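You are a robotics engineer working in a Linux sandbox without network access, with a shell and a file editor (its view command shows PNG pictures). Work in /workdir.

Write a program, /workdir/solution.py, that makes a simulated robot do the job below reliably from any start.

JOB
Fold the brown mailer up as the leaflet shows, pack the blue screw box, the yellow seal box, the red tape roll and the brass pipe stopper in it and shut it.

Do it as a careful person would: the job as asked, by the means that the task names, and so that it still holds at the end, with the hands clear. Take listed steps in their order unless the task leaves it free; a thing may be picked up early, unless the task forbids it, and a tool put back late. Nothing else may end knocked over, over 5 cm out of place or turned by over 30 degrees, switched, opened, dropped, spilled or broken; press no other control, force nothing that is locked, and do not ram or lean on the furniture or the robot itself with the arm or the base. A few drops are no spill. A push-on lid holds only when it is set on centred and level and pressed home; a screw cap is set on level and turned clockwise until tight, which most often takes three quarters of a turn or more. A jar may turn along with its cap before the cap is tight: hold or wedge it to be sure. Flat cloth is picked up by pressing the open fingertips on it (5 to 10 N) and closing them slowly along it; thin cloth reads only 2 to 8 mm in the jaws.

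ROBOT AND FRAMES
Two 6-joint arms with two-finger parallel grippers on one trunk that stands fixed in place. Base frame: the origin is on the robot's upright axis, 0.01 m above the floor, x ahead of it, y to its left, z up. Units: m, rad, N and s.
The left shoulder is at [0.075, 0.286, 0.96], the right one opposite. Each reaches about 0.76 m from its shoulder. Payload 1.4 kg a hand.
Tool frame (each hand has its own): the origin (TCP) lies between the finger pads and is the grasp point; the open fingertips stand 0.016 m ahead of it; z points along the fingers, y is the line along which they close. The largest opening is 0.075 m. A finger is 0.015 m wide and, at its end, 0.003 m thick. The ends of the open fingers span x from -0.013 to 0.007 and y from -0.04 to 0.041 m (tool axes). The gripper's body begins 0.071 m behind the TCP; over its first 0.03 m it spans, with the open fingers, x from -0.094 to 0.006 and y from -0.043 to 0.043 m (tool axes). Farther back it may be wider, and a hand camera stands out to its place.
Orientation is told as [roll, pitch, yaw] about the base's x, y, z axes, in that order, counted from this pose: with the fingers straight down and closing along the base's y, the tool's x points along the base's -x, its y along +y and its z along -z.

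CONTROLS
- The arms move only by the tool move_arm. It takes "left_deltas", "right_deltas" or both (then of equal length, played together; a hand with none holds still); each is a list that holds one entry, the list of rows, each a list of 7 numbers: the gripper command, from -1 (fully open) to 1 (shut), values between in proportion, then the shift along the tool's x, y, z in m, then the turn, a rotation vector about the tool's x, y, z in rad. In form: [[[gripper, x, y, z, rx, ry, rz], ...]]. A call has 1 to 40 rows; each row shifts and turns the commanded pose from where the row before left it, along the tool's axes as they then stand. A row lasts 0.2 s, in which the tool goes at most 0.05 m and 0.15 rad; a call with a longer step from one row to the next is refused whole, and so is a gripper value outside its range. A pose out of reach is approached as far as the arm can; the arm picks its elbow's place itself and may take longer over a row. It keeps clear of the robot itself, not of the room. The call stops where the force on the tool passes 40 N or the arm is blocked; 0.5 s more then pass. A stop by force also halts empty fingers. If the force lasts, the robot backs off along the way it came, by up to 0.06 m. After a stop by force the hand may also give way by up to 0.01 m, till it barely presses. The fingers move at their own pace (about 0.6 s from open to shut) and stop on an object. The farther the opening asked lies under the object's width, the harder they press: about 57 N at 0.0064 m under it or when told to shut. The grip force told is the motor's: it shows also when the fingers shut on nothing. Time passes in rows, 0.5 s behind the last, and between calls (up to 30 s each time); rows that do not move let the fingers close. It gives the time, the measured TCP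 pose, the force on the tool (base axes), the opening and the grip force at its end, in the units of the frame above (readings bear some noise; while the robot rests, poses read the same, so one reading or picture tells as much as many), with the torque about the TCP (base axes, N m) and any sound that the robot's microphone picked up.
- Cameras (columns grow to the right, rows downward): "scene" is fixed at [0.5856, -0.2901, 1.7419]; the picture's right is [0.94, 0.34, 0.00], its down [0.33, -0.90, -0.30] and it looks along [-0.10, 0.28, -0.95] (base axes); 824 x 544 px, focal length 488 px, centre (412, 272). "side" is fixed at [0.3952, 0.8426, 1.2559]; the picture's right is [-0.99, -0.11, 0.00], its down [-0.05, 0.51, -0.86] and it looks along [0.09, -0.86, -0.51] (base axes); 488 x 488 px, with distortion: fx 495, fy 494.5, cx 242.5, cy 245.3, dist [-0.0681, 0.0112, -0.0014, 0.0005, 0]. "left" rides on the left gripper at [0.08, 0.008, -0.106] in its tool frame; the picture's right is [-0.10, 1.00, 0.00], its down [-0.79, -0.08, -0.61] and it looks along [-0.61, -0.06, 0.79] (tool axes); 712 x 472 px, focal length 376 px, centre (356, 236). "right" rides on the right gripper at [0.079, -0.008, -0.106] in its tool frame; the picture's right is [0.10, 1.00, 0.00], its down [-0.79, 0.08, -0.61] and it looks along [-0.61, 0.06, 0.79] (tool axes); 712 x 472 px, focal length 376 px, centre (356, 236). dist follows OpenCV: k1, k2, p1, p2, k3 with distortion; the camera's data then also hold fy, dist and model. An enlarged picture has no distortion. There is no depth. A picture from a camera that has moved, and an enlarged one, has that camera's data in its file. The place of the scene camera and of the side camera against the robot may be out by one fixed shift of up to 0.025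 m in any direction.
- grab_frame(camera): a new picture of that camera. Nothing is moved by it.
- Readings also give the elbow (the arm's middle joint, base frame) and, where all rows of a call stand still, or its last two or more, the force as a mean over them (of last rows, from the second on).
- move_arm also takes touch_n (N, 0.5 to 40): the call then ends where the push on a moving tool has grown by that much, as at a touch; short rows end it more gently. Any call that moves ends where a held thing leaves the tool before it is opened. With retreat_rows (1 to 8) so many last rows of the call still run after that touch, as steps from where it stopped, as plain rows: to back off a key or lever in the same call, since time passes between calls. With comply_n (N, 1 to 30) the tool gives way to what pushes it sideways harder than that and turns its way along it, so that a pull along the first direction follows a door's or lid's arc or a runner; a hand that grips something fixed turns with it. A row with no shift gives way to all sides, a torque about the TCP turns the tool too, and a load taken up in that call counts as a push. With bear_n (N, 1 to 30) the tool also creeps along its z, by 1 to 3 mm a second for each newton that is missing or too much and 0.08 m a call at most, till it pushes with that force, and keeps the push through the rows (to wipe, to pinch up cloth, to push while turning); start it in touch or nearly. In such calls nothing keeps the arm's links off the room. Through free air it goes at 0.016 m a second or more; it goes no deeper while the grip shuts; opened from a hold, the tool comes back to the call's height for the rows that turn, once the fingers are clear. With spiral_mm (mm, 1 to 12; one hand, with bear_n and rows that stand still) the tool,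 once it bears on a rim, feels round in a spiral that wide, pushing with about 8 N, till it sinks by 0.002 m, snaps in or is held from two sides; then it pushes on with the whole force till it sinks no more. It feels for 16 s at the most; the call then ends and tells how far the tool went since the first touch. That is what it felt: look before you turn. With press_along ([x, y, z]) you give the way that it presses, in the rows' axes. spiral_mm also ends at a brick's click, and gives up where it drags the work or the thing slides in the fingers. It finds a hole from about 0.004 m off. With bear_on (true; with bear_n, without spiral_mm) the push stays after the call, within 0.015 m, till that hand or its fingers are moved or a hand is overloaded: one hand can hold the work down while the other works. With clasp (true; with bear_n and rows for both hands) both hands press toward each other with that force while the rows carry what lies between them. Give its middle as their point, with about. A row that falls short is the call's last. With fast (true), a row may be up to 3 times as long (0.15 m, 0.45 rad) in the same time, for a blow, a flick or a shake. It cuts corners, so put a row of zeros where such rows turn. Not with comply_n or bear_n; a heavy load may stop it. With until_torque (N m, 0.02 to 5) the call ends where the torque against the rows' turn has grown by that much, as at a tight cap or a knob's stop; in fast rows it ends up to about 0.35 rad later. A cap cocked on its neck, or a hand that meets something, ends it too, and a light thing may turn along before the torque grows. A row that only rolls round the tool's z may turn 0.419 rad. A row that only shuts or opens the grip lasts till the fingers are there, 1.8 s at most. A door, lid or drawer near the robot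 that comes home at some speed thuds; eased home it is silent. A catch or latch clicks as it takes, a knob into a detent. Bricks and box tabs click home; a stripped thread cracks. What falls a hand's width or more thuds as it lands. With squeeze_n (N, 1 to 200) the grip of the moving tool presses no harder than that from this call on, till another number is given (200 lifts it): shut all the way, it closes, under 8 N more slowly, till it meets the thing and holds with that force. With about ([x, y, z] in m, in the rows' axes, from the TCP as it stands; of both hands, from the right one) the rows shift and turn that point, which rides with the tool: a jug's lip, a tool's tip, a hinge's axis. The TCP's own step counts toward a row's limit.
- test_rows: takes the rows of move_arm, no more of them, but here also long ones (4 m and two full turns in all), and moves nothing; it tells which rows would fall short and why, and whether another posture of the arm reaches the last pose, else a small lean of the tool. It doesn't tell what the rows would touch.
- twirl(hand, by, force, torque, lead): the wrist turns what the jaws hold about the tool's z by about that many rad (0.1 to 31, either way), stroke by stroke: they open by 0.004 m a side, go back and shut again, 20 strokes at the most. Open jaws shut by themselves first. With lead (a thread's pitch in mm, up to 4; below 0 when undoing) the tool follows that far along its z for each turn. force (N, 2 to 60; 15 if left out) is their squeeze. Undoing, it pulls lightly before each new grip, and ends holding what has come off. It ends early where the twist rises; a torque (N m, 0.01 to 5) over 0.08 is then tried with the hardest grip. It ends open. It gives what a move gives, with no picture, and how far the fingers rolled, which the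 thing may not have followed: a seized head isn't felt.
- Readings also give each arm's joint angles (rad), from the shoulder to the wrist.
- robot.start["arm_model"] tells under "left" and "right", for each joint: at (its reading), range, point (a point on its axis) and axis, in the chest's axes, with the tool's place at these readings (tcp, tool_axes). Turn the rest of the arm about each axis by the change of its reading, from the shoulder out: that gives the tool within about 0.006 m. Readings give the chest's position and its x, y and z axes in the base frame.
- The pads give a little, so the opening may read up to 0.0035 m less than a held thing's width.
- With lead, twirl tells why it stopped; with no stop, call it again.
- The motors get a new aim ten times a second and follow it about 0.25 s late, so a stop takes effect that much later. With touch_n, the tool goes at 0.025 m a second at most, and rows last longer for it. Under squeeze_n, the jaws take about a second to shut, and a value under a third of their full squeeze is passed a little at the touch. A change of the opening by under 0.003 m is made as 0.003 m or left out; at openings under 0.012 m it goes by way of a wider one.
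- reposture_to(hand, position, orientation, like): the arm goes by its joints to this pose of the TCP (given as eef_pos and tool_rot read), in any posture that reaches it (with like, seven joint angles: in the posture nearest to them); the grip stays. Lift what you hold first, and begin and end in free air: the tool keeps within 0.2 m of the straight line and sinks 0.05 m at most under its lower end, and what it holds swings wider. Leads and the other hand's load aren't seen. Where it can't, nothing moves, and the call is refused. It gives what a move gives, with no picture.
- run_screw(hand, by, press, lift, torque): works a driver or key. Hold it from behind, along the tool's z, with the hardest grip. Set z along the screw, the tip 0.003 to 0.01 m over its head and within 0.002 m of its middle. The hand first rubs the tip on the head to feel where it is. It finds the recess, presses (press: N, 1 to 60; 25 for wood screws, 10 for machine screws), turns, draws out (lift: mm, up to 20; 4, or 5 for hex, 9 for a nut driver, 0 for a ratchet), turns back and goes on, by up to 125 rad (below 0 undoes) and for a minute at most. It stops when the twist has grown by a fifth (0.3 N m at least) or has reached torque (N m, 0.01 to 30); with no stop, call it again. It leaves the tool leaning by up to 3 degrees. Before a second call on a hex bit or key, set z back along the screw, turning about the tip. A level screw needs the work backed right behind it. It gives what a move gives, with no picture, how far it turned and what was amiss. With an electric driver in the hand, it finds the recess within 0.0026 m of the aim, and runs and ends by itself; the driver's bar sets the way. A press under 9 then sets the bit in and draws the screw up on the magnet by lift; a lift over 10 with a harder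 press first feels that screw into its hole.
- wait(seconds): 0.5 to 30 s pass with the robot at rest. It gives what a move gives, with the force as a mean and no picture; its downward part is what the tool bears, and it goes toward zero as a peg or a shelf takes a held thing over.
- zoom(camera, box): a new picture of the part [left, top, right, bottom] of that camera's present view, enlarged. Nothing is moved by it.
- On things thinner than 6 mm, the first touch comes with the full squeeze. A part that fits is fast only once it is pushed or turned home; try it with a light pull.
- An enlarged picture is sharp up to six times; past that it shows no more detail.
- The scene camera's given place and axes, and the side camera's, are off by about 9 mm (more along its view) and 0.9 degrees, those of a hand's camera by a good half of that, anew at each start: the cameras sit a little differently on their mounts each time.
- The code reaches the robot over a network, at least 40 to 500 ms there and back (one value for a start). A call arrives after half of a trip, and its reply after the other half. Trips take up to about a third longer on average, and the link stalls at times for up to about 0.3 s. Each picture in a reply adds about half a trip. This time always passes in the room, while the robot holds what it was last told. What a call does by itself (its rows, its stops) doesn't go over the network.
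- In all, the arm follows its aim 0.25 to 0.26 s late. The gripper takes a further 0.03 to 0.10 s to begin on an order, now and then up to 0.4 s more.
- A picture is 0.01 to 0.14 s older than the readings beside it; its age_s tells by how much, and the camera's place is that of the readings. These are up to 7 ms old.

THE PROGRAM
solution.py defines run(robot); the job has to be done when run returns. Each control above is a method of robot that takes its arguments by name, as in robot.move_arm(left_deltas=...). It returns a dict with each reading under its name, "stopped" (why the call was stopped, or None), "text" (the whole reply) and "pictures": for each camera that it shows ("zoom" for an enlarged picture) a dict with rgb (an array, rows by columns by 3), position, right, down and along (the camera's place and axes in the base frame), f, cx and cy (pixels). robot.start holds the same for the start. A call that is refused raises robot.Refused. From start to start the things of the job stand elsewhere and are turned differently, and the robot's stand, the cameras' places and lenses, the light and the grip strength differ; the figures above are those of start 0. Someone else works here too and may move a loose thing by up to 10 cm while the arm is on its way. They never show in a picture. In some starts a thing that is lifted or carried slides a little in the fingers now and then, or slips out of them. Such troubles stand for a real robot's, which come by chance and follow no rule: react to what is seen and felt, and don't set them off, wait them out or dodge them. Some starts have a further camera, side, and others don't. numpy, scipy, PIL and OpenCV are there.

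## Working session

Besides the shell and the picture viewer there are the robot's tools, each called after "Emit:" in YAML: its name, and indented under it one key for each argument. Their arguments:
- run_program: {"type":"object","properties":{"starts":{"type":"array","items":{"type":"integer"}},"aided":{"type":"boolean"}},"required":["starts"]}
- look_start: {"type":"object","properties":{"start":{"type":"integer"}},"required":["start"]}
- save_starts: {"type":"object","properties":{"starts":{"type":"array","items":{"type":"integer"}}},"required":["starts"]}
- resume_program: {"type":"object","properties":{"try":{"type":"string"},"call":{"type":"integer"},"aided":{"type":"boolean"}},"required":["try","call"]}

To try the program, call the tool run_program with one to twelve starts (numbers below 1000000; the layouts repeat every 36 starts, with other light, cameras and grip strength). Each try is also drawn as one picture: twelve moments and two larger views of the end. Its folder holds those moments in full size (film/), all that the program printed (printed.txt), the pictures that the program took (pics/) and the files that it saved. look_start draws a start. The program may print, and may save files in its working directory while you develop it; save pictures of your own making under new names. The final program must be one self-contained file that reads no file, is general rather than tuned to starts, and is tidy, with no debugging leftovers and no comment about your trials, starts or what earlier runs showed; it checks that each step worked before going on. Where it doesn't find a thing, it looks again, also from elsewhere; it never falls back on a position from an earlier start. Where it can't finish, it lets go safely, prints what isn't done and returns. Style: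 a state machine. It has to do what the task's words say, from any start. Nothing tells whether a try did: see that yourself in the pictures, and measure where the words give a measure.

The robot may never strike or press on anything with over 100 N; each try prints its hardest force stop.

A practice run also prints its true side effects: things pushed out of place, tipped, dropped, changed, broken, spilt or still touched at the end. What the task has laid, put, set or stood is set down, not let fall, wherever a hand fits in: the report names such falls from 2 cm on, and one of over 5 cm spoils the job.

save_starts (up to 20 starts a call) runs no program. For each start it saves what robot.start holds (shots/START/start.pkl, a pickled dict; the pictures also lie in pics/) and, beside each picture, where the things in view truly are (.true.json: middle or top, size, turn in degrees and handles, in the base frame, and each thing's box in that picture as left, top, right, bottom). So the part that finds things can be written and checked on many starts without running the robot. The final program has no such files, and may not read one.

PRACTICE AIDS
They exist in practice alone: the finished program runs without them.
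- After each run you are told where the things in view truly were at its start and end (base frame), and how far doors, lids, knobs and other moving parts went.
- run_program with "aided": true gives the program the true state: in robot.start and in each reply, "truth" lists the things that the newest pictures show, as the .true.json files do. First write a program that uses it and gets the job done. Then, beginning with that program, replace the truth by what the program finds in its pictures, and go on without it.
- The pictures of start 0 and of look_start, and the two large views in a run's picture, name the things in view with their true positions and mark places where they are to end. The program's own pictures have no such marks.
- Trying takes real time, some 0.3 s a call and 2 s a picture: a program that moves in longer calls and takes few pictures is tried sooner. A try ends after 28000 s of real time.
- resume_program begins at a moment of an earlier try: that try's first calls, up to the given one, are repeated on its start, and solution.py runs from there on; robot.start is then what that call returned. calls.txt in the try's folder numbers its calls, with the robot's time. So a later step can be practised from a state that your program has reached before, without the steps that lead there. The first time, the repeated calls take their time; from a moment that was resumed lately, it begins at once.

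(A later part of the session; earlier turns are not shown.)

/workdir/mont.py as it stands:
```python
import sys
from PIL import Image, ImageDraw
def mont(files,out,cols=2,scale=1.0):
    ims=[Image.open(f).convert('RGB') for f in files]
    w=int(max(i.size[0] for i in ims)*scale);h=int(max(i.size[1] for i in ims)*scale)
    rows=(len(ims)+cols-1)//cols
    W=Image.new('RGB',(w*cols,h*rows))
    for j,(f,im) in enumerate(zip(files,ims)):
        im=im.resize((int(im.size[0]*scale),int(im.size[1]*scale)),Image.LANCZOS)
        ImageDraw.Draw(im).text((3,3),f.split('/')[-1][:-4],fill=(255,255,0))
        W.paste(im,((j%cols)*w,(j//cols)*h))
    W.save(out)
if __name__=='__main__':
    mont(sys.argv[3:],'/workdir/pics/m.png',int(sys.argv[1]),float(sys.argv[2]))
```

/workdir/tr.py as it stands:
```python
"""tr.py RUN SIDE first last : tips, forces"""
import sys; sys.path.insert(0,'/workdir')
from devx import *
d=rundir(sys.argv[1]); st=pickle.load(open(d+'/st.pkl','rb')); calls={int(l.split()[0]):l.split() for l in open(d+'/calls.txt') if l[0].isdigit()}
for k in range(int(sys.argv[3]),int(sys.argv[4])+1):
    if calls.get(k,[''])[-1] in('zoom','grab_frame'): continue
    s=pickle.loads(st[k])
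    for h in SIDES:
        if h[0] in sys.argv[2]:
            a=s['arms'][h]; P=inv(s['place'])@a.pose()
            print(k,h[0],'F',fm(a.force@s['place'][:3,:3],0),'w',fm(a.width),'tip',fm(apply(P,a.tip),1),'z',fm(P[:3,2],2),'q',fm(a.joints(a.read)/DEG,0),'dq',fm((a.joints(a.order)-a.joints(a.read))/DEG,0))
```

Emit:
run_program:
  starts: [72,74,78,79,80,81,82,83]
  aided: true

```text
start 72: the program ran to its end; ended at 1616 s after 496 calls; force stops 1, the hardest at 40 N; side effects: none; picture: runs/096_start72/film.png
truly, at the start (base frame, m): brown mailer middle [0.387, 0.088, 0.756], turned -18.0 degrees; blue screw box middle [0.653, -0.206, 0.767], turned -65.0 degrees; brown mailer inside top [0.388, 0.092, 0.758], turned -18.0 degrees; yellow seal box middle [0.685, -0.127, 0.767], turned -65.0 degrees; red tape roll middle [0.57, -0.169, 0.767], turned -69.0 degrees; brass pipe stopper middle [0.589, -0.241, 0.769], turned -69.0 degrees; brown mailer left front ear middle [0.251, 0.039, 0.756], turned to -0.0 degrees (shut 90.0, open 0.0); brown mailer left outer wall middle [0.267, 0.126, 0.756], turned to -0.0 degrees (shut 90.0, open 0.0); brown mailer left wall top middle [0.232, 0.137, 0.756], turned to 0.0 degrees (shut 90.0, open 0.0); brown mailer front wall middle [0.36, 0.004, 0.756], turned to 0.0 degrees (shut 90.0, open 0.0); brown mailer left inner wall middle [0.199, 0.148, 0.756], turned to 0.0 degrees (shut 90.0, open 0.0); brown mailer left back ear middle [0.304, 0.206, 0.756], turned to 0.0 degrees (shut 90.0, open 0.0); brown mailer back wall middle [0.414, 0.173, 0.756], turned to -0.0 degrees (shut 90.0, open 0.0); brown mailer right front ear middle [0.47, -0.03, 0.756], turned to -0.0 degrees (shut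 90.0, open 0.0); brown mailer right outer wall middle [0.507, 0.05, 0.756], turned to -0.0 degrees (shut 90.0, open 0.0); brown mailer left lid wing middle [0.339, 0.288, 0.756], turned to 0.0 degrees (shut 90.0, open 0.0)
truly, at the end (base frame, m): brown mailer middle [0.366, 0.047, 0.756], turned -97.0 degrees; blue screw box middle [0.384, 0.088, 0.766], turned -8.0 degrees; brown mailer inside top [0.37, 0.047, 0.758], turned -97.0 degrees; yellow seal box middle [0.398, 0.007, 0.766], turned -97.0 degrees; red tape roll middle [0.345, 0.012, 0.766], turned -31.0 degrees; brass pipe stopper middle [0.338, 0.098, 0.768], turned -15.0 degrees; brown mailer left front ear middle [0.346, 0.141, 0.788], turned to 89.5 degrees (shut 90.0, open 0.0); brown mailer left wall top middle [0.378, 0.137, 0.822], turned to 82.2 degrees (shut 90.0, open 0.0); brown mailer left outer wall middle [0.378, 0.14, 0.789], turned to 89.6 degrees (shut 90.0, open 0.0); brown mailer left inner wall middle [0.377, 0.133, 0.79], turned to 97.1 degrees (shut 90.0, open 0.0); brown mailer left lid wing middle [0.377, 0.123, 0.796], turned to 103.2 degrees (shut 90.0, open 0.0); brown mailer left back ear middle [0.408, 0.133, 0.787], turned to 89.5 degrees (shut 90.0, open 0.0); brown mailer front wall middle [0.31, 0.054, 0.789], turned to 89.3 degrees (shut 90.0, open 0.0); brown mailer right wall top middle [0.355, -0.042, 0.822], turned to 88.0 degrees (shut 90.0, open 0.0); brown mailer tuck flap middle [0.313, 0.054, 0.788], turned to 88.3 degrees (shut 90.0, open 0.0); brown mailer right front ear middle [0.324, -0.038, 0.788], turned to 89.5 degrees (shut 90.0, open 0.0)
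truly, parts that move: brown mailer left front ear turns from 90 (shut) to 0 (open) degrees: -0 at the start, -24.5 to 158.5 on the way, 89.5 at the end; brown mailer left outer wall turns from 90 (shut) to 0 (open) degrees: -0 at the start, -0.1 to 90.5 on the way, 89.6 at the end; brown mailer left wall top turns from 90 (shut) to 0 (open) degrees: 0 at the start, -3.1 to 83.2 on the way, 82.2 at the end; brown mailer front wall turns from 90 (shut) to 0 (open) degrees: 0 at the start, 0 to 146.9 on the way, 89.3 at the end; brown mailer left inner wall turns from 90 (shut) to 0 (open) degrees: 0 at the start, 0 to 139.1 on the way, 97.1 at the end; brown mailer left back ear turns from 90 (shut) to 0 (open) degrees: 0 at the start, 0 to 162.4 on the way, 89.5 at the end; brown mailer back wall turns from 90 (shut) to 0 (open) degrees: -0 at the start, -0.1 to 92.4 on the way, 91.1 at the end; brown mailer right front ear turns from 90 (shut) to 0 (open) degrees: -0 at the start, -24.5 to 159.8 on the way, 89.5 at the end
Setback in lift_edges: stopped in row 11 (left hand): the force on the tool passed its limit at 40 N (the readings are from after the stop); the commanded pose is now the measured one
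The mailer is folded, packed and shut.

start 74: the program ran to its end; ended at 1568 s after 517 calls; force stops 1, the hardest at 44 N; side effects: none; picture: runs/096_start74/film.png
truly, at the start (base frame, m): brown mailer middle [0.42, 0.111, 0.749], turned -30.0 degrees; blue screw box middle [0.725, -0.186, 0.76], turned 20.0 degrees; brown mailer inside top [0.422, 0.115, 0.751], turned -30.0 degrees; yellow seal box middle [0.65, -0.148, 0.76], turned 20.0 degrees; red tape roll middle [0.681, -0.266, 0.76], turned 16.0 degrees; brass pipe stopper middle [0.755, -0.254, 0.762], turned 16.0 degrees; brown mailer left front ear middle [0.277, 0.092, 0.749], turned to -0.0 degrees (shut 90.0, open 0.0); brown mailer front wall middle [0.376, 0.034, 0.749], turned to 0.0 degrees (shut 90.0, open 0.0); brown mailer left outer wall middle [0.311, 0.174, 0.749], turned to -0.0 degrees (shut 90.0, open 0.0); brown mailer left wall top middle [0.28, 0.191, 0.749], turned to 0.0 degrees (shut 90.0, open 0.0); brown mailer left inner wall middle [0.249, 0.209, 0.749], turned to 0.0 degrees (shut 90.0, open 0.0); brown mailer left back ear middle [0.364, 0.244, 0.749], turned to 0.0 degrees (shut 90.0, open 0.0); brown mailer back wall middle [0.465, 0.189, 0.749], turned to -0.0 degrees (shut 90.0, open 0.0); brown mailer right front ear middle [0.477, -0.022, 0.749], turned to -0.0 degrees (shut 90.0, open 0.0); brown mailer right outer wall middle [0.53, 0.049, 0.749], turned to -0.0 degrees (shut 90.0, open 0.0); brown mailer right wall top middle [0.561, 0.031, 0.749], turned to 0.0 degrees (shut 90.0, open 0.0)
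truly, at the end (base frame, m): brown mailer middle [0.354, 0.055, 0.749], turned -95.0 degrees; blue screw box middle [0.381, 0.101, 0.759], turned -4.0 degrees; brown mailer inside top [0.358, 0.055, 0.751], turned -95.0 degrees; yellow seal box middle [0.374, 0.014, 0.759], turned -4.0 degrees; red tape roll middle [0.327, 0.059, 0.759], turned 25.0 degrees; brass pipe stopper middle [0.336, 0.107, 0.761], turned 56.0 degrees; brown mailer left front ear middle [0.33, 0.148, 0.781], turned to 89.5 degrees (shut 90.0, open 0.0); brown mailer left wall top middle [0.362, 0.145, 0.815], turned to 87.1 degrees (shut 90.0, open 0.0); brown mailer left outer wall middle [0.362, 0.148, 0.782], turned to 89.6 degrees (shut 90.0, open 0.0); brown mailer left inner wall middle [0.362, 0.141, 0.783], turned to 92.3 degrees (shut 90.0, open 0.0); brown mailer left lid wing middle [0.362, 0.131, 0.789], turned to 103.2 degrees (shut 90.0, open 0.0); brown mailer left back ear middle [0.392, 0.142, 0.78], turned to 89.5 degrees (shut 90.0, open 0.0); brown mailer right wall top middle [0.345, -0.035, 0.815], turned to 87.7 degrees (shut 90.0, open 0.0); brown mailer front wall middle [0.297, 0.06, 0.782], turned to 89.2 degrees (shut 90.0, open 0.0); brown mailer tuck flap middle [0.3, 0.06, 0.781], turned to 88.4 degrees (shut 90.0, open 0.0); brown mailer right front ear middle [0.314, -0.032, 0.781], turned to 89.5 degrees (shut 90.0, open 0.0)
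truly, parts that move: brown mailer left front ear turns from 90 (shut) to 0 (open) degrees: -0 at the start, -27.2 to 159.5 on the way, 89.5 at the end; brown mailer front wall turns from 90 (shut) to 0 (open) degrees: 0 at the start, 0 to 147.7 on the way, 89.2 at the end; brown mailer left outer wall turns from 90 (shut) to 0 (open) degrees: -0 at the start, -0.1 to 90.4 on the way, 89.6 at the end; brown mailer left wall top turns from 90 (shut) to 0 (open) degrees: 0 at the start, -3.6 to 88.6 on the way, 87.1 at the end; brown mailer left inner wall turns from 90 (shut) to 0 (open) degrees: 0 at the start, 0 to 130.6 on the way, 92.3 at the end; brown mailer left back ear turns from 90 (shut) to 0 (open) degrees: 0 at the start, 0 to 167.3 on the way, 89.5 at the end; brown mailer back wall turns from 90 (shut) to 0 (open) degrees: -0 at the start, -0.2 to 92.3 on the way, 91.2 at the end; brown mailer right front ear turns from 90 (shut) to 0 (open) degrees: -0 at the start, -27.2 to 159.6 on the way, 89.5 at the end
Setback in lock_right_wall: stopped in row 16 (left hand): the force on the tool passed its limit at 44 N (the readings are from after the stop); the commanded pose is now the measured one
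The mailer is folded, packed and shut.

start 78: the program ran to its end; ended at 1919 s after 569 calls; force stops 0; side effects: none; picture: runs/096_start78/film.png
truly, at the start (base frame, m): brown mailer middle [0.324, 0.151, 0.759], turned -45.0 degrees; blue screw box middle [0.62, -0.127, 0.769], turned 10.0 degrees; brown mailer inside top [0.327, 0.153, 0.76], turned -45.0 degrees; yellow seal box middle [0.553, -0.076, 0.769], turned 10.0 degrees; red tape roll middle [0.563, -0.198, 0.769], turned 6.0 degrees; brass pipe stopper middle [0.637, -0.199, 0.771], turned 6.0 degrees; brown mailer front wall middle [0.261, 0.088, 0.759], turned to 0.0 degrees (shut 90.0, open 0.0); brown mailer right front ear middle [0.342, 0.007, 0.759], turned to -0.0 degrees (shut 90.0, open 0.0); brown mailer right outer wall middle [0.413, 0.061, 0.759], turned to -0.0 degrees (shut 90.0, open 0.0); brown mailer back wall middle [0.388, 0.213, 0.759], turned to -0.0 degrees (shut 90.0, open 0.0); brown mailer left front ear middle [0.181, 0.171, 0.759], turned to -0.0 degrees (shut 90.0, open 0.0); brown mailer left outer wall middle [0.236, 0.24, 0.759], turned to -0.0 degrees (shut 90.0, open 0.0); brown mailer right wall top middle [0.438, 0.035, 0.759], turned to 0.0 degrees (shut 90.0, open 0.0); brown mailer right back ear middle [0.467, 0.13, 0.759], turned to 0.0 degrees (shut 90.0, open 0.0); brown mailer left wall top middle [0.211, 0.266, 0.759], turned to 0.0 degrees (shut 90.0, open 0.0); brown mailer left back ear middle [0.306, 0.294, 0.759], turned to 0.0 degrees (shut 90.0, open 0.0)
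truly, at the end (base frame, m): brown mailer middle [0.352, 0.049, 0.759], turned -94.0 degrees; blue screw box middle [0.378, 0.094, 0.768], turned 0.0 degrees; brown mailer inside top [0.356, 0.049, 0.76], turned -94.0 degrees; yellow seal box middle [0.375, 0.006, 0.768], turned -4.0 degrees; red tape roll middle [0.328, 0.047, 0.768], turned -12.0 degrees; brass pipe stopper middle [0.328, 0.098, 0.77], turned -3.0 degrees; brown mailer left front ear middle [0.326, 0.141, 0.79], turned to 89.5 degrees (shut 90.0, open 0.0); brown mailer left wall top middle [0.358, 0.139, 0.824], turned to 84.4 degrees (shut 90.0, open 0.0); brown mailer left outer wall middle [0.358, 0.143, 0.792], turned to 89.6 degrees (shut 90.0, open 0.0); brown mailer left inner wall middle [0.358, 0.135, 0.792], turned to 94.9 degrees (shut 90.0, open 0.0); brown mailer left lid wing middle [0.358, 0.125, 0.798], turned to 103.2 degrees (shut 90.0, open 0.0); brown mailer left back ear middle [0.389, 0.137, 0.79], turned to 89.5 degrees (shut 90.0, open 0.0); brown mailer right wall top middle [0.346, -0.041, 0.824], turned to 87.4 degrees (shut 90.0, open 0.0); brown mailer right front ear middle [0.315, -0.039, 0.79], turned to 89.5 degrees (shut 90.0, open 0.0)
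truly, parts that move: brown mailer front wall turns from 90 (shut) to 0 (open) degrees: 0 at the start, 0 to 147.6 on the way, 89.4 at the end; brown mailer right front ear turns from 90 (shut) to 0 (open) degrees: -0 at the start, -26.6 to 160.4 on the way, 89.5 at the end; brown mailer right outer wall turns from 90 (shut) to 0 (open) degrees: -0 at the start, -0.1 to 90.4 on the way, 89.6 at the end; brown mailer back wall turns from 90 (shut) to 0 (open) degrees: -0 at the start, -0.2 to 91.4 on the way, 90.9 at the end; brown mailer left front ear turns from 90 (shut) to 0 (open) degrees: -0 at the start, -26.6 to 158.5 on the way, 89.5 at the end; brown mailer left outer wall turns from 90 (shut) to 0 (open) degrees: -0 at the start, -0.1 to 90.5 on the way, 89.6 at the end; brown mailer right wall top turns from 90 (shut) to 0 (open) degrees: 0 at the start, -3.1 to 90.1 on the way, 87.4 at the end; brown mailer right back ear turns from 90 (shut) to 0 (open) degrees: 0 at the start, 0 to 169.9 on the way, 89.5 at the end
Setback in pack_goods: the right hand does not hold what it should
The mailer is folded, packed and shut.

start 79: the program ran to its end; ended at 1224 s after 460 calls; force stops 0; side effects: order box right front ear is still touched; order box right back ear is still touched; order box left back ear is still touched; order box left front ear is still touched; picture: runs/096_start79/film.png
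truly, at the start (base frame, m): brown mailer middle [0.343, 0.153, 0.76], turned -78.0 degrees; blue screw box middle [0.62, -0.083, 0.77], turned 118.0 degrees; brown mailer inside top [0.347, 0.153, 0.761], turned -78.0 degrees; yellow seal box middle [0.593, -0.163, 0.77], turned 118.0 degrees; red tape roll middle [0.706, -0.115, 0.77], turned 114.0 degrees; brass pipe stopper middle [0.682, -0.044, 0.772], turned 114.0 degrees; brown mailer right inner wall middle [0.383, -0.04, 0.76], turned to 0.0 degrees (shut 90.0, open 0.0); brown mailer front wall middle [0.256, 0.134, 0.76], turned to 0.0 degrees (shut 90.0, open 0.0); brown mailer right wall top middle [0.376, -0.006, 0.76], turned to 0.0 degrees (shut 90.0, open 0.0); brown mailer right front ear middle [0.281, 0.022, 0.76], turned to -0.0 degrees (shut 90.0, open 0.0); brown mailer right outer wall middle [0.369, 0.029, 0.76], turned to -0.0 degrees (shut 90.0, open 0.0); brown mailer left front ear middle [0.233, 0.247, 0.76], turned to -0.0 degrees (shut 90.0, open 0.0); brown mailer back wall middle [0.43, 0.171, 0.76], turned to -0.0 degrees (shut 90.0, open 0.0); brown mailer left outer wall middle [0.317, 0.276, 0.76], turned to -0.0 degrees (shut 90.0, open 0.0); brown mailer right back ear middle [0.452, 0.058, 0.76], turned to 0.0 degrees (shut 90.0, open 0.0); brown mailer left wall top middle [0.309, 0.311, 0.76], turned to 0.0 degrees (shut 90.0, open 0.0)
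truly, at the end (base frame, m): brown mailer middle [0.421, 0.083, 0.76], turned -83.0 degrees; blue screw box middle [0.62, -0.083, 0.77], turned 118.0 degrees; brown mailer inside top [0.425, 0.084, 0.761], turned -83.0 degrees; yellow seal box middle [0.593, -0.163, 0.77], turned 118.0 degrees; red tape roll middle [0.706, -0.115, 0.77], turned 114.0 degrees; brass pipe stopper middle [0.682, -0.044, 0.772], turned 114.0 degrees; brown mailer left back ear middle [0.44, 0.177, 0.79], turned to 89.2 degrees (shut 90.0, open 0.0); brown mailer right back ear middle [0.462, 0.001, 0.79], turned to 97.9 degrees (shut 90.0, open 0.0); brown mailer right front ear middle [0.396, -0.007, 0.794], turned to 96.5 degrees (shut 90.0, open 0.0); brown mailer right outer wall middle [0.436, -0.041, 0.767], turned to 12.6 degrees (shut 90.0, open 0.0); brown mailer left front ear middle [0.375, 0.166, 0.794], turned to 95.2 degrees (shut 90.0, open 0.0); brown mailer left outer wall middle [0.405, 0.208, 0.76], turned to 0.3 degrees (shut 90.0, open 0.0); brown mailer right inner wall middle [0.438, -0.056, 0.804], turned to 76.4 degrees (shut 90.0, open 0.0); brown mailer right wall top middle [0.44, -0.074, 0.777], turned to 41.3 degrees (shut 90.0, open 0.0); brown mailer left wall top middle [0.401, 0.244, 0.76], turned to 0.2 degrees (shut 90.0, open 0.0); brown mailer left lid wing middle [0.46, 0.195, 0.88], turned to 0.1 degrees (shut 90.0, open 0.0)
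truly, parts that move: brown mailer right inner wall turns from 90 (shut) to 0 (open) degrees: 0 at the start, 0 to 138.3 on the way, 76.4 at the end; brown mailer front wall turns from 90 (shut) to 0 (open) degrees: 0 at the start, 0 to 146.6 on the way, 84 at the end; brown mailer right wall top turns from 90 (shut) to 0 (open) degrees: 0 at the start, -2.9 to 72.9 on the way, 41.3 at the end; brown mailer right front ear turns from 90 (shut) to 0 (open) degrees: -0 at the start, -23.5 to 159.1 on the way, 96.5 at the end; brown mailer right outer wall turns from 90 (shut) to 0 (open) degrees: -0 at the start, -0.1 to 90.4 on the way, 12.6 at the end; brown mailer left front ear turns from 90 (shut) to 0 (open) degrees: -0 at the start, -23.5 to 160.4 on the way, 95.2 at the end; brown mailer back wall turns from 90 (shut) to 0 (open) degrees: -0 at the start, -0.1 to 91.9 on the way, 91.9 at the end; brown mailer left outer wall turns from 90 (shut) to 0 (open) degrees: -0 at the start, -0.1 to 0.9 on the way, 0.3 at the end
Setback in lock_right_wall: the tabs did not click home
Setback in lock_right_wall: the tabs did not click home
Setback in lock_right_wall: the tabs did not click home
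Setback in lock_right_wall: the tabs did not click home

start 80: the program ran to its end; ended at 1191 s after 357 calls; force stops 0; side effects: order box left side is still touched; picture: runs/096_start80/film.png
truly, at the start (base frame, m): brown mailer middle [0.377, 0.176, 0.753], turned -23.0 degrees; blue screw box middle [0.57, -0.204, 0.763], turned -133.0 degrees; brown mailer inside top [0.379, 0.18, 0.754], turned -23.0 degrees; yellow seal box middle [0.654, -0.203, 0.763], turned -133.0 degrees; red tape roll middle [0.572, -0.113, 0.763], turned -137.0 degrees; brass pipe stopper middle [0.513, -0.158, 0.765], turned -137.0 degrees; brown mailer front wall middle [0.342, 0.095, 0.753], turned to 0.0 degrees (shut 90.0, open 0.0); brown mailer left front ear middle [0.237, 0.141, 0.753], turned to -0.0 degrees (shut 90.0, open 0.0); brown mailer left outer wall middle [0.262, 0.226, 0.753], turned to -0.0 degrees (shut 90.0, open 0.0); brown mailer left wall top middle [0.229, 0.24, 0.753], turned to 0.0 degrees (shut 90.0, open 0.0); brown mailer right front ear middle [0.449, 0.05, 0.753], turned to -0.0 degrees (shut 90.0, open 0.0); brown mailer back wall middle [0.413, 0.258, 0.753], turned to -0.0 degrees (shut 90.0, open 0.0); brown mailer left inner wall middle [0.196, 0.254, 0.753], turned to 0.0 degrees (shut 90.0, open 0.0); brown mailer left back ear middle [0.306, 0.302, 0.753], turned to 0.0 degrees (shut 90.0, open 0.0); brown mailer right outer wall middle [0.493, 0.126, 0.753], turned to -0.0 degrees (shut 90.0, open 0.0); brown mailer right wall top middle [0.526, 0.112, 0.753], turned to 0.0 degrees (shut 90.0, open 0.0)
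truly, at the end (base frame, m): brown mailer middle [0.415, 0.107, 0.753], turned -85.0 degrees; blue screw box middle [0.57, -0.204, 0.763], turned -133.0 degrees; brown mailer inside top [0.419, 0.107, 0.754], turned -85.0 degrees; yellow seal box middle [0.654, -0.203, 0.763], turned -133.0 degrees; red tape roll middle [0.572, -0.113, 0.763], turned -137.0 degrees; brass pipe stopper middle [0.513, -0.158, 0.765], turned -137.0 degrees; brown mailer left outer wall middle [0.405, 0.232, 0.753], turned to -0.0 degrees (shut 90.0, open 0.0); brown mailer left wall top middle [0.402, 0.268, 0.753], turned to 0.4 degrees (shut 90.0, open 0.0); brown mailer right front ear middle [0.389, 0.016, 0.785], turned to 94.7 degrees (shut 90.0, open 0.0); brown mailer left front ear middle [0.375, 0.191, 0.785], turned to 95.2 degrees (shut 90.0, open 0.0); brown mailer left inner wall middle [0.399, 0.301, 0.765], turned to 22.5 degrees (shut 90.0, open 0.0); brown mailer right outer wall middle [0.425, -0.019, 0.753], turned to 0.0 degrees (shut 90.0, open 0.0); brown mailer left back ear middle [0.471, 0.197, 0.792], turned to 99.3 degrees (shut 90.0, open 0.0); brown mailer right wall top middle [0.427, -0.055, 0.753], turned to 0.3 degrees (shut 90.0, open 0.0); brown mailer right inner wall middle [0.43, -0.087, 0.766], turned to 23.1 degrees (shut 90.0, open 0.0); brown mailer right back ear middle [0.485, 0.021, 0.792], turned to 88.1 degrees (shut 90.0, open 0.0)
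truly, parts that move: brown mailer front wall turns from 90 (shut) to 0 (open) degrees: 0 at the start, 0 to 147.1 on the way, 87.4 at the end; brown mailer left front ear turns from 90 (shut) to 0 (open) degrees: -0 at the start, -25.1 to 160.1 on the way, 95.2 at the end; brown mailer left outer wall turns from 90 (shut) to 0 (open) degrees: -0 at the start, -0.1 to 0.4 on the way, -0 at the end; brown mailer left wall top turns from 90 (shut) to 0 (open) degrees: 0 at the start, 0 to 2 on the way, 0.4 at the end; brown mailer right front ear turns from 90 (shut) to 0 (open) degrees: -0 at the start, -25.1 to 159.2 on the way, 94.7 at the end; brown mailer back wall turns from 90 (shut) to 0 (open) degrees: -0 at the start, -0.2 to 87.2 on the way, 41.5 at the end; brown mailer left inner wall turns from 90 (shut) to 0 (open) degrees: 0 at the start, 0 to 45 on the way, 22.5 at the end; brown mailer left back ear turns from 90 (shut) to 0 (open) degrees: 0 at the start, 0 to 166.6 on the way, 99.3 at the end
Setback in turn_front_ears: the right front ear does not stay in
Setback in turn_front_ears: the right hand does not hold what it should
Setback in turn_front_ears: the right hand does not hold what it should
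Setback in turn_front_ears: the right hand does not hold what it should

start 81: the program ran to its end; ended at 1651 s after 531 calls; force stops 0; side effects: none; picture: runs/096_start81/film.png
truly, at the start (base frame, m): brown mailer middle [0.34, 0.115, 0.747], turned -38.0 degrees; blue screw box middle [0.561, -0.103, 0.757], turned 148.0 degrees; brown mailer inside top [0.343, 0.118, 0.748], turned -38.0 degrees; yellow seal box middle [0.577, -0.186, 0.757], turned 148.0 degrees; red tape roll middle [0.651, -0.088, 0.757], turned 144.0 degrees; brass pipe stopper middle [0.596, -0.038, 0.759], turned 144.0 degrees; brown mailer front wall middle [0.286, 0.045, 0.747], turned to 0.0 degrees (shut 90.0, open 0.0); brown mailer left outer wall middle [0.24, 0.192, 0.747], turned to -0.0 degrees (shut 90.0, open 0.0); brown mailer back wall middle [0.395, 0.186, 0.747], turned to -0.0 degrees (shut 90.0, open 0.0); brown mailer left front ear middle [0.195, 0.116, 0.747], turned to -0.0 degrees (shut 90.0, open 0.0); brown mailer left back ear middle [0.303, 0.255, 0.747], turned to 0.0 degrees (shut 90.0, open 0.0); brown mailer left wall top middle [0.212, 0.214, 0.747], turned to 0.0 degrees (shut 90.0, open 0.0); brown mailer right outer wall middle [0.44, 0.038, 0.747], turned to -0.0 degrees (shut 90.0, open 0.0); brown mailer right front ear middle [0.378, -0.025, 0.747], turned to -0.0 degrees (shut 90.0, open 0.0); brown mailer right back ear middle [0.485, 0.114, 0.747], turned to 0.0 degrees (shut 90.0, open 0.0); brown mailer left inner wall middle [0.184, 0.236, 0.747], turned to 0.0 degrees (shut 90.0, open 0.0)
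truly, at the end (base frame, m): brown mailer middle [0.366, 0.048, 0.747], turned -97.0 degrees; blue screw box middle [0.397, 0.091, 0.756], turned 172.0 degrees; brown mailer inside top [0.37, 0.047, 0.748], turned -97.0 degrees; yellow seal box middle [0.385, 0.004, 0.756], turned 173.0 degrees; red tape roll middle [0.344, 0.048, 0.756], turned 117.0 degrees; brass pipe stopper middle [0.341, 0.097, 0.758], turned 113.0 degrees; brown mailer left front ear middle [0.345, 0.141, 0.778], turned to 89.5 degrees (shut 90.0, open 0.0); brown mailer left wall top middle [0.377, 0.137, 0.812], turned to 88.0 degrees (shut 90.0, open 0.0); brown mailer left outer wall middle [0.377, 0.141, 0.78], turned to 89.6 degrees (shut 90.0, open 0.0); brown mailer left inner wall middle [0.376, 0.134, 0.78], turned to 91.4 degrees (shut 90.0, open 0.0); brown mailer left lid wing middle [0.376, 0.124, 0.786], turned to 103.2 degrees (shut 90.0, open 0.0); brown mailer left back ear middle [0.407, 0.134, 0.777], turned to 89.5 degrees (shut 90.0, open 0.0); brown mailer front wall middle [0.309, 0.055, 0.779], turned to 89.2 degrees (shut 90.0, open 0.0); brown mailer tuck flap middle [0.312, 0.054, 0.778], turned to 88.3 degrees (shut 90.0, open 0.0); brown mailer right wall top middle [0.356, -0.042, 0.812], turned to 87.0 degrees (shut 90.0, open 0.0); brown mailer right front ear middle [0.324, -0.038, 0.778], turned to 89.5 degrees (shut 90.0, open 0.0)
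truly, parts that move: brown mailer front wall turns from 90 (shut) to 0 (open) degrees: 0 at the start, 0 to 146.9 on the way, 89.2 at the end; brown mailer left outer wall turns from 90 (shut) to 0 (open) degrees: -0 at the start, -0.1 to 90.4 on the way, 89.6 at the end; brown mailer back wall turns from 90 (shut) to 0 (open) degrees: -0 at the start, -0.1 to 92.3 on the way, 91.1 at the end; brown mailer left front ear turns from 90 (shut) to 0 (open) degrees: -0 at the start, -24.4 to 159.1 on the way, 89.5 at the end; brown mailer left back ear turns from 90 (shut) to 0 (open) degrees: 0 at the start, 0 to 160 on the way, 89.5 at the end; brown mailer left wall top turns from 90 (shut) to 0 (open) degrees: 0 at the start, -3.4 to 89.3 on the way, 88 at the end; brown mailer right outer wall turns from 90 (shut) to 0 (open) degrees: -0 at the start, -0.1 to 90.4 on the way, 89.6 at the end; brown mailer right front ear turns from 90 (shut) to 0 (open) degrees: -0 at the start, -24.4 to 159.1 on the way, 89.5 at the end
Setback in lock_right_wall: the tabs did not click home
The mailer is folded, packed and shut.

start 82: the program ran to its end; ended at 723 s after 202 calls; force stops 0; side effects: none; picture: runs/096_start82/film.png
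truly, at the start (base frame, m): brown mailer middle [0.298, 0.148, 0.757], turned -59.0 degrees; blue screw box middle [0.659, -0.074, 0.767], turned -60.0 degrees; brown mailer inside top [0.301, 0.15, 0.758], turned -59.0 degrees; yellow seal box middle [0.682, 0.006, 0.767], turned -60.0 degrees; red tape roll middle [0.572, -0.046, 0.767], turned -64.0 degrees; brass pipe stopper middle [0.598, -0.116, 0.769], turned -64.0 degrees; brown mailer back wall middle [0.374, 0.194, 0.757], turned to -0.0 degrees (shut 90.0, open 0.0); brown mailer left back ear middle [0.313, 0.292, 0.757], turned to 0.0 degrees (shut 90.0, open 0.0); brown mailer left outer wall middle [0.233, 0.256, 0.757], turned to -0.0 degrees (shut 90.0, open 0.0); brown mailer lid middle [0.449, 0.239, 0.757], turned to -0.0 degrees (shut 90.0, open 0.0); brown mailer left lid wing middle [0.394, 0.33, 0.757], turned to 0.0 degrees (shut 90.0, open 0.0); brown mailer left wall top middle [0.214, 0.286, 0.757], turned to 0.0 degrees (shut 90.0, open 0.0); brown mailer right back ear middle [0.433, 0.095, 0.757], turned to 0.0 degrees (shut 90.0, open 0.0); brown mailer front wall middle [0.222, 0.102, 0.757], turned to 0.0 degrees (shut 90.0, open 0.0); brown mailer left front ear middle [0.163, 0.201, 0.757], turned to -0.0 degrees (shut 90.0, open 0.0); brown mailer left inner wall middle [0.196, 0.316, 0.757], turned to 0.0 degrees (shut 90.0, open 0.0)
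truly, at the end (base frame, m): brown mailer middle [0.346, 0.09, 0.757], turned -60.0 degrees; blue screw box middle [0.659, -0.074, 0.767], turned -60.0 degrees; brown mailer inside top [0.35, 0.092, 0.758], turned -60.0 degrees; yellow seal box middle [0.682, 0.006, 0.767], turned -60.0 degrees; red tape roll middle [0.572, -0.046, 0.767], turned -64.0 degrees; brass pipe stopper middle [0.598, -0.116, 0.769], turned -64.0 degrees; brown mailer left inner wall middle [0.249, 0.259, 0.769], turned to 22.9 degrees (shut 90.0, open 0.0); brown mailer left wall top middle [0.265, 0.23, 0.757], turned to 0.0 degrees (shut 90.0, open 0.0); brown mailer left front ear middle [0.234, 0.158, 0.788], turned to -10.5 degrees (shut 90.0, open 0.0); brown mailer left outer wall middle [0.283, 0.199, 0.757], turned to -0.0 degrees (shut 90.0, open 0.0); brown mailer left back ear middle [0.379, 0.209, 0.782], turned to 98.8 degrees (shut 90.0, open 0.0); brown mailer left lid wing middle [0.446, 0.27, 0.757], turned to 0.4 degrees (shut 90.0, open 0.0); mailer leaflet middle [0.525, 0.52, 0.888], turned -32.0 degrees; brown mailer front wall middle [0.296, 0.061, 0.789], turned to 86.5 degrees (shut 90.0, open 0.0); brown mailer back wall middle [0.423, 0.135, 0.757], turned to -0.0 degrees (shut 90.0, open 0.0)
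truly, parts that move: brown mailer back wall turns from 90 (shut) to 0 (open) degrees: -0 at the start, -0.2 to 0.8 on the way, -0 at the end; brown mailer left back ear turns from 90 (shut) to 0 (open) degrees: 0 at the start, 0 to 165.5 on the way, 98.8 at the end; brown mailer left outer wall turns from 90 (shut) to 0 (open) degrees: -0 at the start, -0.1 to 0.1 on the way, -0 at the end; brown mailer lid turns from 90 (shut) to 0 (open) degrees: -0 at the start, -0 to 0.2 on the way, 0 at the end; brown mailer left lid wing turns from 90 (shut) to 0 (open) degrees: 0 at the start, 0 to 0.4 on the way, 0.4 at the end; brown mailer left wall top turns from 90 (shut) to 0 (open) degrees: 0 at the start, 0 to 1.7 on the way, 0 at the end; brown mailer right back ear turns from 90 (shut) to 0 (open) degrees: 0 at the start, 0 to 169.4 on the way, 101.5 at the end; brown mailer front wall turns from 90 (shut) to 0 (open) degrees: 0 at the start, 0 to 146.7 on the way, 86.5 at the end
Setback in crease_back_wall: the hands do not reach the work
Setback in crease_back_wall: the hands do not reach the work
Setback in crease_back_wall: the hands do not reach the work
Setback in crease_back_wall: the hands do not reach the work

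start 83: the program ran to its end; ended at 1730 s after 554 calls; force stops 0; side effects: order box lid is still touched; order box flap is still touched; order box left dust is still touched; order plug was dropped, not set down; brass pipe stopper was let fall 22 cm into its place; picture: runs/096_start83/film.png
truly, at the start (base frame, m): brown mailer middle [0.287, 0.149, 0.744], turned -4.0 degrees; blue screw box middle [0.621, -0.153, 0.755], turned -170.0 degrees; brown mailer inside top [0.287, 0.153, 0.746], turned -4.0 degrees; yellow seal box middle [0.689, -0.203, 0.755], turned -170.0 degrees; red tape roll middle [0.678, -0.082, 0.755], turned -174.0 degrees; brass pipe stopper middle [0.603, -0.082, 0.757], turned -174.0 degrees; brown mailer right outer wall middle [0.413, 0.141, 0.744], turned to -0.0 degrees (shut 90.0, open 0.0); brown mailer right back ear middle [0.408, 0.229, 0.744], turned to 0.0 degrees (shut 90.0, open 0.0); brown mailer back wall middle [0.293, 0.238, 0.744], turned to -0.0 degrees (shut 90.0, open 0.0); brown mailer right wall top middle [0.449, 0.139, 0.744], turned to 0.0 degrees (shut 90.0, open 0.0); brown mailer right front ear middle [0.396, 0.054, 0.744], turned to -0.0 degrees (shut 90.0, open 0.0); brown mailer front wall middle [0.281, 0.061, 0.744], turned to 0.0 degrees (shut 90.0, open 0.0); brown mailer right inner wall middle [0.484, 0.136, 0.744], turned to 0.0 degrees (shut 90.0, open 0.0); brown mailer right lid wing middle [0.404, 0.318, 0.744], turned to 0.0 degrees (shut 90.0, open 0.0); brown mailer lid middle [0.299, 0.325, 0.744], turned to -0.0 degrees (shut 90.0, open 0.0); brown mailer left back ear middle [0.178, 0.244, 0.744], turned to 0.0 degrees (shut 90.0, open 0.0)
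truly, at the end (base frame, m): brown mailer middle [0.367, 0.071, 0.744], turned -105.0 degrees; blue screw box middle [0.388, 0.11, 0.754], turned 169.0 degrees; brown mailer inside top [0.371, 0.07, 0.746], turned -105.0 degrees; yellow seal box middle [0.376, 0.025, 0.754], turned 166.0 degrees; red tape roll middle [0.337, 0.076, 0.754], turned 148.0 degrees; brass pipe stopper middle [0.334, 0.006, 0.756], turned 165.0 degrees; brown mailer left lid wing middle [0.428, 0.115, 0.864], turned to 172.0 degrees (shut 90.0, open 0.0); brown mailer tuck flap middle [0.386, 0.066, 0.903], turned to 115.0 degrees (shut 90.0, open 0.0); brown mailer right lid wing middle [0.374, -0.011, 0.862], turned to 102.0 degrees (shut 90.0, open 0.0); brown mailer lid middle [0.416, 0.058, 0.864], turned to 6.7 degrees (shut 90.0, open 0.0); brown mailer left wall top middle [0.39, 0.158, 0.81], turned to 88.0 degrees (shut 90.0, open 0.0); brown mailer left inner wall middle [0.389, 0.154, 0.778], turned to 91.4 degrees (shut 90.0, open 0.0); brown mailer left outer wall middle [0.39, 0.161, 0.777], turned to 89.6 degrees (shut 90.0, open 0.0); brown mailer right wall top middle [0.344, -0.016, 0.81], turned to 87.3 degrees (shut 90.0, open 0.0); brown mailer back wall middle [0.422, 0.056, 0.777], turned to 89.6 degrees (shut 90.0, open 0.0); brown mailer right inner wall middle [0.345, -0.013, 0.778], turned to 92.1 degrees (shut 90.0, open 0.0)
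truly, parts that move: brown mailer right outer wall turns from 90 (shut) to 0 (open) degrees: -0 at the start, -0.1 to 90.5 on the way, 89.6 at the end; brown mailer right back ear turns from 90 (shut) to 0 (open) degrees: 0 at the start, 0 to 166.6 on the way, 89.6 at the end; brown mailer back wall turns from 90 (shut) to 0 (open) degrees: -0 at the start, -0.2 to 92.2 on the way, 89.6 at the end; brown mailer right wall top turns from 90 (shut) to 0 (open) degrees: 0 at the start, -3 to 89.6 on the way, 87.3 at the end; brown mailer right front ear turns from 90 (shut) to 0 (open) degrees: -0 at the start, -26.6 to 159.8 on the way, 89.5 at the end; brown mailer front wall turns from 90 (shut) to 0 (open) degrees: 0 at the start, 0 to 147.6 on the way, 89.9 at the end; brown mailer right inner wall turns from 90 (shut) to 0 (open) degrees: 0 at the start, 0 to 136.6 on the way, 92.1 at the end; brown mailer right lid wing turns from 90 (shut) to 0 (open) degrees: 0 at the start, -2.2 to 172 on the way, 102 at the end
Setback in pack_goods: stopped in row 19 (right hand): the held thing left the tool; the commanded pose is now the measured one
Setback in shut_box: the right hand does not hold what it should
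Setback in shut_box: the right hand does not hold what it should
Setback in shut_box: the right hand does not hold what it should
```

```bash
cd /workdir; ./sl 096_start79 turn_front_ears 48 150
```

```text
== 212 turn_front_ears
bring 348 133 -41 -> 415 84 -84 1.00
tow 1 left 0 0.49
V34 c219 0.91/520 d 1 3 0 0 | bw39 fw84 lbe97 lfe-10 liw18
tow 1 left 0 0.51
V35 c226 0.87/503 d 2 1 1 -0 | fw85 lbe97 lfe-10 liw18
V36 c227 0.86/502 d 0 0 -0 0 | fw85 lbe97 lfe-10 liw18
choose left 1 -90 -90 -58 23 ease 0.18 | -1 40 125 5
S37 c236 swung fw88 lbe97 lfe160 rbe88 rfe-10 riw24 @12 8 -3 y-1 t0
V38 c238 0.82/267 d 1 -2 -1 0 lfe=97/14.245973221279133 | fw87 lbe97 lfe95 rbe88 rfe-10 riw24
V39 c242 0.91/569 d -1 0 1 0 | fw87 lbe97 lfe95 liw18
choose right -1 90 90 -58 23 ease 0.16 | 1 -40 -125 5
S40 c251 swung fw87 lbe97 lfe95 liw18 rbe88 rfe159 @13 9 -3 y-2 t0
V41 c253 0.79/267 d 0 0 -1 0 rfe=95/9.276536978076965 | fw87 lbe97 lfe95 liw18 rbe88 rfe94
V42 c258 0.90/564 d -0 -0 1 -0 fw=90/81.41285745533096 bw=39/13.55295941245047 | fw87 lbe97 lfe95 liw18
== 258 lock_right_wall
V43 c259 0.89/561 d 0 0 -1 -0 | fw87 lbe97 lfe95 liw18
choose left -1 -47 -90 80 0 ease 0.21 | -1 42 93 30 | -1 30 165 0
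V44 c263 0.90/324 d -0 -0 0 -0 bw=91/0.5593379323304616 | fw87 lfe95 liw18 rbe88
S45 c270 raised lfe95 riw12 row80 rwt-3 @13 11 -3 y-1 t0
  c275 STOP stopped in row 3 (right hand): the held thing left the tool; the commanded pose is now the measured one
S46 c278 roll lfe95 riw123 rlw-2 rwt53 @11 9 -3 y-0 t0
S47 c285 press [ -8.1 -63.   68.5] [ -1.2  -2.3 -27.4] lfe95 riw104 rwt71 @10 9 -3 y-0 t0
S48 c291 press [ -8.2 -64.1  67.3] [ -2.2  -2.6 -27.1] lfe95 riw105 rwt70 @10 9 -3 y-0 t0
S49 c297 press [ -8.6 -64.5  66.4] [ -2.4  -1.5 -26.5] lfe95 riw109 rwt70 @10 9 -3 y-0 t0
S50 c303 press [ -8.2 -64.4  66. ] [ -1.5  -2.7 -28.7] lfe95 riw106 rwt70 @10 9 -3 y-0 t0
S51 c309 press [ -8.3 -64.4  65.4] [ -2.4  -1.7 -28. ] lfe95 riw107 rwt70 @10 9 -3 y-0 t0
!! 309 the tabs did not click home
   at lock_right_wall lock_wall roll
S52 c311 failed lfe95 riw107 rwt70 @10 9 -3 y-0 t0
== 317 lock_right_wall
V53 c318 0.86/510 d -9 -3 -0 -1 bw=47/12.710344389717374 row=48/42.5523102707791 riw=16/21.38001789667146 | fw86 lfe95 liw18
choose left -1 -47 -90 80 0 ease 0.21 | -1 42 93 30
V54 c322 0.83/268 d 0 2 1 0 bw=91/1.3939479904273875 | fw86 lfe95 liw18 rbe88
  c325 STOP stopped in row 5 (right hand): the held thing left the tool; the commanded pose is now the measured one
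  c326 STOP stopped in row 1 (right hand): the held thing left the tool; the commanded pose is now the measured one
S55 c329 roll lfe95 riw119 rwt59 @11 14 -4 y-1 t0
S56 c336 press [ -7.1 -76.3  65.1] [ -6.6   0.1 -28.5] lfe95 riw100 rwt73 @11 12 -4 y-2 t0
S57 c342 press [ -7.  -77.1  65.1] [ -1.2  -0.2 -26.8] lfe95 riw107 rwt70 @10 12 -4 y-2 t0
S58 c348 press [ -7.9 -75.6  66.1] [ -2.3  -0.1 -27.7] lfe95 riw106 rwt70 @10 12 -4 y-2 t0
S59 c354 press [ -8.2 -75.5  66.7] [  0.2  -2.2 -26.9] lfe95 riw105 rwt70 @10 12 -4 y-2 t0
S60 c360 press [ -7.9 -75.9  66.2] [ -1.3   0.6 -27.6] lfe95 riw105 rwt70 @10 12 -4 y-2 t0
!! 360 the tabs did not click home
   at lock_right_wall lock_wall roll
S61 c362 failed lfe95 riw105 rwt70 @10 12 -4 y-2 t0
== 368 lock_right_wall
V62 c369 0.87/529 d -6 -1 -1 -1 bw=47/13.660263744327032 row=45/34.558628345440816 riw=22/37.669603756910924 | fw86 lfe95 liw18
choose left -1 -47 -90 80 0 ease 0.21 | -1 42 93 30
```

```bash
cd /workdir && ./sl 096_start81 lock_right_wall 32 150
```

```text
== 250 lock_right_wall
V43 c251 0.89/567 d -0 0 -1 0 | fw87 lbe95 lfe94 liw18
choose left -1 -47 -90 80 0 ease 0.20 | -1 45 93 30 | -1 30 165 0
V44 c255 0.89/342 d 0 1 0 1 bw=91/3.1382063375084432 | bw92 fw87 lfe94 liw18
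S45 c262 raised bw92 lfe94 riw12 rlw-2 row80 rwt-3 @-2 6 1 y1 t0
  c266 STOP stopped in row 38 (right hand): the held thing left the tool; the commanded pose is now the measured one
  c267 STOP stopped in row 17 (right hand): the held thing left the tool; the commanded pose is now the measured one
S46 c270 roll lfe94 riw124 rwt50 @-5 7 -0 y2 t0
S47 c277 press [-12.  -56.1  65.8] [ -3.   -0.5 -26.4] lfe94 riw107 rwt70 @-5 7 -0 y2 t0
S48 c283 press [-11.2 -55.3  66.1] [ -2.3  -0.4 -27.9] lfe94 riw104 rwt70 @-5 7 -0 y2 t0
S49 c289 press [-11.3 -55.7  66.3] [ -2.1  -0.4 -30.5] lfe94 riw104 rwt71 @-5 7 -0 y2 t0
S50 c295 press [-11.8 -55.2  66.5] [ -0.9  -3.1 -28.1] lfe94 riw106 rwt70 @-5 7 -0 y2 t0
S51 c301 press [-12.  -55.4  66.4] [ -2.4   0.8 -27.8] lfe94 riw104 rwt70 @-6 7 -0 y2 t0
!! 301 the tabs did not click home
   at lock_right_wall lock_wall roll
S52 c303 failed lfe94 riw104 rwt70 @-6 7 -0 y2 t0
== 309 lock_right_wall
V53 c310 0.77/426 d -4 -34 -1 -7 bw=47/4.49058467178389 row=87/0.0 riw=45/0.0 | fw87 lfe94 liw18
bring 371 116 -90 -> 425 100 -84 0.33
tow 1 left 0 0.58
V54 c316 0.73/416 d -1 -0 0 0 | fw87 lfe94 liw18
choose left -1 -47 -90 80 0 ease 0.33 | -1 45 93 30
V55 c320 0.72/249 d 1 2 -0 1 bw=87/1.9665601668982458 | bw87 fw87 lfe94 liw18 rbe84
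V56 c322 0.71/238 d -0 0 0 0 bw=90/1.9605008852159167 | fw87 lfe94 liw18 rbe88
S57 c327 roll lfe94 riw119 rwt60 @-2 7 1 y1 t0
S58 c334 press [ -6.8 -69.5  69.9] [ -1.9   0.4 -21.7] lfe94 riw109 rwt69 @-2 7 1 y1 t0
  c338 heard click, click
S59 c340 press [ -7.  -69.8  68.2] [ -1.4  -0.  -24.5] lfe94 @-2 7 1 y1 t0
== 344 lock_left_wall
V60 c347 0.88/425 d -2 2 0 2 | fw88 lfe94 liw18
choose right -1 39 93 10 0 ease 0.24 | 1 -45 -93 30 | 1 -25 -165 0
S61 c356 raised liw9 low82 lwt-3 riw92 @-3 6 2 y0 t1
```

```bash
cd /workdir && python3 tr.py 96/79 r 275 295; echo; python3 tr.py 96/81 r 266 282; echo; python3 tr.py 96/81 r 324 339; python3 mont.py 2 0.8 runs/096_start79/r47.png runs/096_start79/r51.png runs/096_start81/r48.png runs/096_start81/r58.png
```

```text
275 r F 0 -1 0 w 18.2 tip 84.6 28.3 28.1 z -0.13 0.67 -0.73 q 39 34 111 -6 106 32 dq 0 0 0 0 0 0
276 r F 5 -3 9 w 11.0 tip 88.1 26.6 24.9 z -0.06 0.66 -0.75 q 41 36 108 -0 110 30 dq 0 1 -0 -0 -2 2
279 r F 1 2 11 w 10.3 tip 86.4 27.4 12.3 z -0.01 0.67 -0.74 q 42 39 107 -1 114 30 dq -0 1 0 3 -1 0
280 r F 1 4 16 w 8.4 tip 87.9 27.9 12.4 z -0.00 0.68 -0.74 q 42 39 107 -1 114 30 dq 0 1 0 4 -2 1
281 r F 3 1 26 w 9.1 tip 87.9 28.0 11.4 z -0.00 0.68 -0.74 q 42 39 107 -0 114 30 dq 0 2 1 6 -4 1
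282 r F 2 3 27 w 9.1 tip 87.6 28.4 12.1 z -0.00 0.68 -0.73 q 42 39 107 -1 114 30 dq 0 2 0 6 -4 1
283 r F 1 2 27 w 14.1 tip 84.4 28.8 11.9 z -0.01 0.68 -0.73 q 42 40 107 -0 114 31 dq 0 2 1 6 -3 1
286 r F 5 -3 16 w 8.7 tip 87.6 27.6 11.0 z 0.01 0.67 -0.74 q 43 39 106 0 115 30 dq 0 1 0 3 -2 1
287 r F -1 7 28 w 8.7 tip 86.3 28.1 12.0 z -0.00 0.68 -0.74 q 42 40 107 0 114 30 dq 0 2 1 5 -4 2
288 r F 2 5 28 w 8.7 tip 86.8 27.7 10.9 z 0.00 0.68 -0.74 q 43 40 107 0 114 30 dq 0 2 1 6 -4 2
289 r F 2 3 27 w 14.1 tip 84.9 27.9 10.8 z -0.00 0.68 -0.73 q 43 40 107 -0 114 31 dq 0 2 1 6 -4 1
292 r F 7 -3 19 w 8.7 tip 87.5 27.8 11.3 z 0.01 0.68 -0.74 q 43 39 106 0 115 30 dq 0 1 1 3 -3 1
293 r F 3 4 28 w 9.1 tip 86.8 28.6 12.1 z 0.01 0.68 -0.73 q 43 40 107 0 115 31 dq 0 2 1 5 -4 1
294 r F 2 5 28 w 9.1 tip 86.6 28.3 11.5 z 0.00 0.68 -0.73 q 43 40 107 -0 114 31 dq 0 2 1 6 -4 1
295 r F 2 1 26 w 14.4 tip 85.1 27.1 9.5 z 0.01 0.68 -0.74 q 43 40 106 0 114 31 dq 0 2 1 5 -4 1

266 r F 1 1 1 w 23.8 tip 83.6 41.7 43.1 z -0.25 0.75 -0.61 q 43 37 116 -26 105 40 dq 0 0 0 0 0 0
267 r F 1 1 1 w 16.2 tip 83.2 41.9 38.6 z -0.11 0.75 -0.65 q 47 39 108 -14 114 35 dq 0 0 0 0 0 0
268 r F 5 1 8 w 11.2 tip 83.9 38.2 34.5 z -0.06 0.74 -0.68 q 48 40 105 -9 116 33 dq 0 1 -0 2 -3 1
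271 r F 0 2 10 w 10.1 tip 83.1 39.5 18.8 z -0.02 0.72 -0.69 q 49 44 102 -7 118 32 dq -0 1 0 4 -1 0
272 r F 5 -3 19 w 8.3 tip 84.0 40.0 18.7 z 0.00 0.72 -0.69 q 49 44 101 -5 119 32 dq -0 1 0 5 -3 1
273 r F 6 -3 26 w 8.3 tip 84.7 39.1 15.3 z 0.01 0.72 -0.69 q 49 45 101 -5 119 32 dq 0 2 1 7 -5 2
274 r F 3 2 30 w 8.3 tip 83.9 38.4 15.3 z 0.00 0.72 -0.69 q 49 45 101 -5 119 32 dq 0 2 1 7 -5 2
275 r F 3 0 26 w 15.1 tip 81.6 38.4 14.1 z 0.00 0.72 -0.69 q 50 45 101 -5 120 33 dq 0 2 1 7 -5 1
278 r F 10 -6 26 w 8.6 tip 84.7 39.7 17.8 z 0.01 0.73 -0.69 q 49 45 101 -5 120 32 dq 0 2 -0 4 -3 2
279 r F 3 1 26 w 8.6 tip 83.5 39.4 16.8 z 0.01 0.73 -0.69 q 49 45 101 -5 120 32 dq 0 2 0 7 -5 2
280 r F 5 0 28 w 8.6 tip 84.1 38.7 14.8 z 0.01 0.72 -0.69 q 49 45 101 -5 120 32 dq 0 2 0 7 -5 2
281 r F 2 0 28 w 14.0 tip 82.3 39.2 14.4 z 0.00 0.72 -0.69 q 49 45 101 -5 119 33 dq 0 2 1 7 -5 1

324 r F 3 0 3 w 24.1 tip 82.8 27.1 26.8 z -0.18 0.69 -0.70 q 42 39 110 -15 105 35 dq 1 0 1 -0 -2 1
325 r F 3 -2 4 w 10.1 tip 88.5 26.5 23.6 z -0.05 0.69 -0.72 q 45 41 104 -7 113 30 dq 0 0 0 -1 -3 1
328 r F 4 -8 21 w 8.6 tip 90.0 29.1 23.9 z 0.01 0.72 -0.70 q 46 42 103 -6 118 29 dq 0 1 1 2 -2 1
329 r F 1 -4 17 w 8.3 tip 88.1 29.9 25.5 z 0.00 0.72 -0.69 q 46 42 103 -6 117 30 dq 0 1 0 4 -3 1
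330 r F 4 -6 26 w 8.3 tip 87.8 29.4 25.2 z 0.00 0.72 -0.69 q 46 43 103 -6 117 30 dq 0 2 1 7 -5 2
331 r F 4 -5 26 w 8.3 tip 87.8 30.3 24.6 z 0.01 0.72 -0.69 q 46 43 103 -6 117 30 dq 0 2 1 7 -5 2
332 r F 2 -0 22 w 14.4 tip 85.3 22.8 15.4 z -0.01 0.69 -0.72 q 46 43 103 -5 116 31 dq 0 2 1 7 -3 1
335 r F 2 3 17 w 8.6 tip 87.3 21.8 14.7 z -0.01 0.69 -0.72 q 46 43 103 -6 116 30 dq 1 1 1 2 -1 1
336 r F -1 8 28 w 8.6 tip 86.4 23.9 17.7 z -0.02 0.70 -0.71 q 46 43 104 -6 116 30 dq 1 2 1 5 -2 1
337 r F -1 6 27 w 8.6 tip 87.2 22.8 16.3 z -0.02 0.70 -0.72 q 46 43 104 -6 116 30 dq 1 2 1 6 -3 1
338 r F 1 0 25 w 13.7 tip 85.2 23.5 15.0 z -0.01 0.71 -0.71 q 46 43 104 -7 116 31 dq 0 2 1 7 -3 1
```

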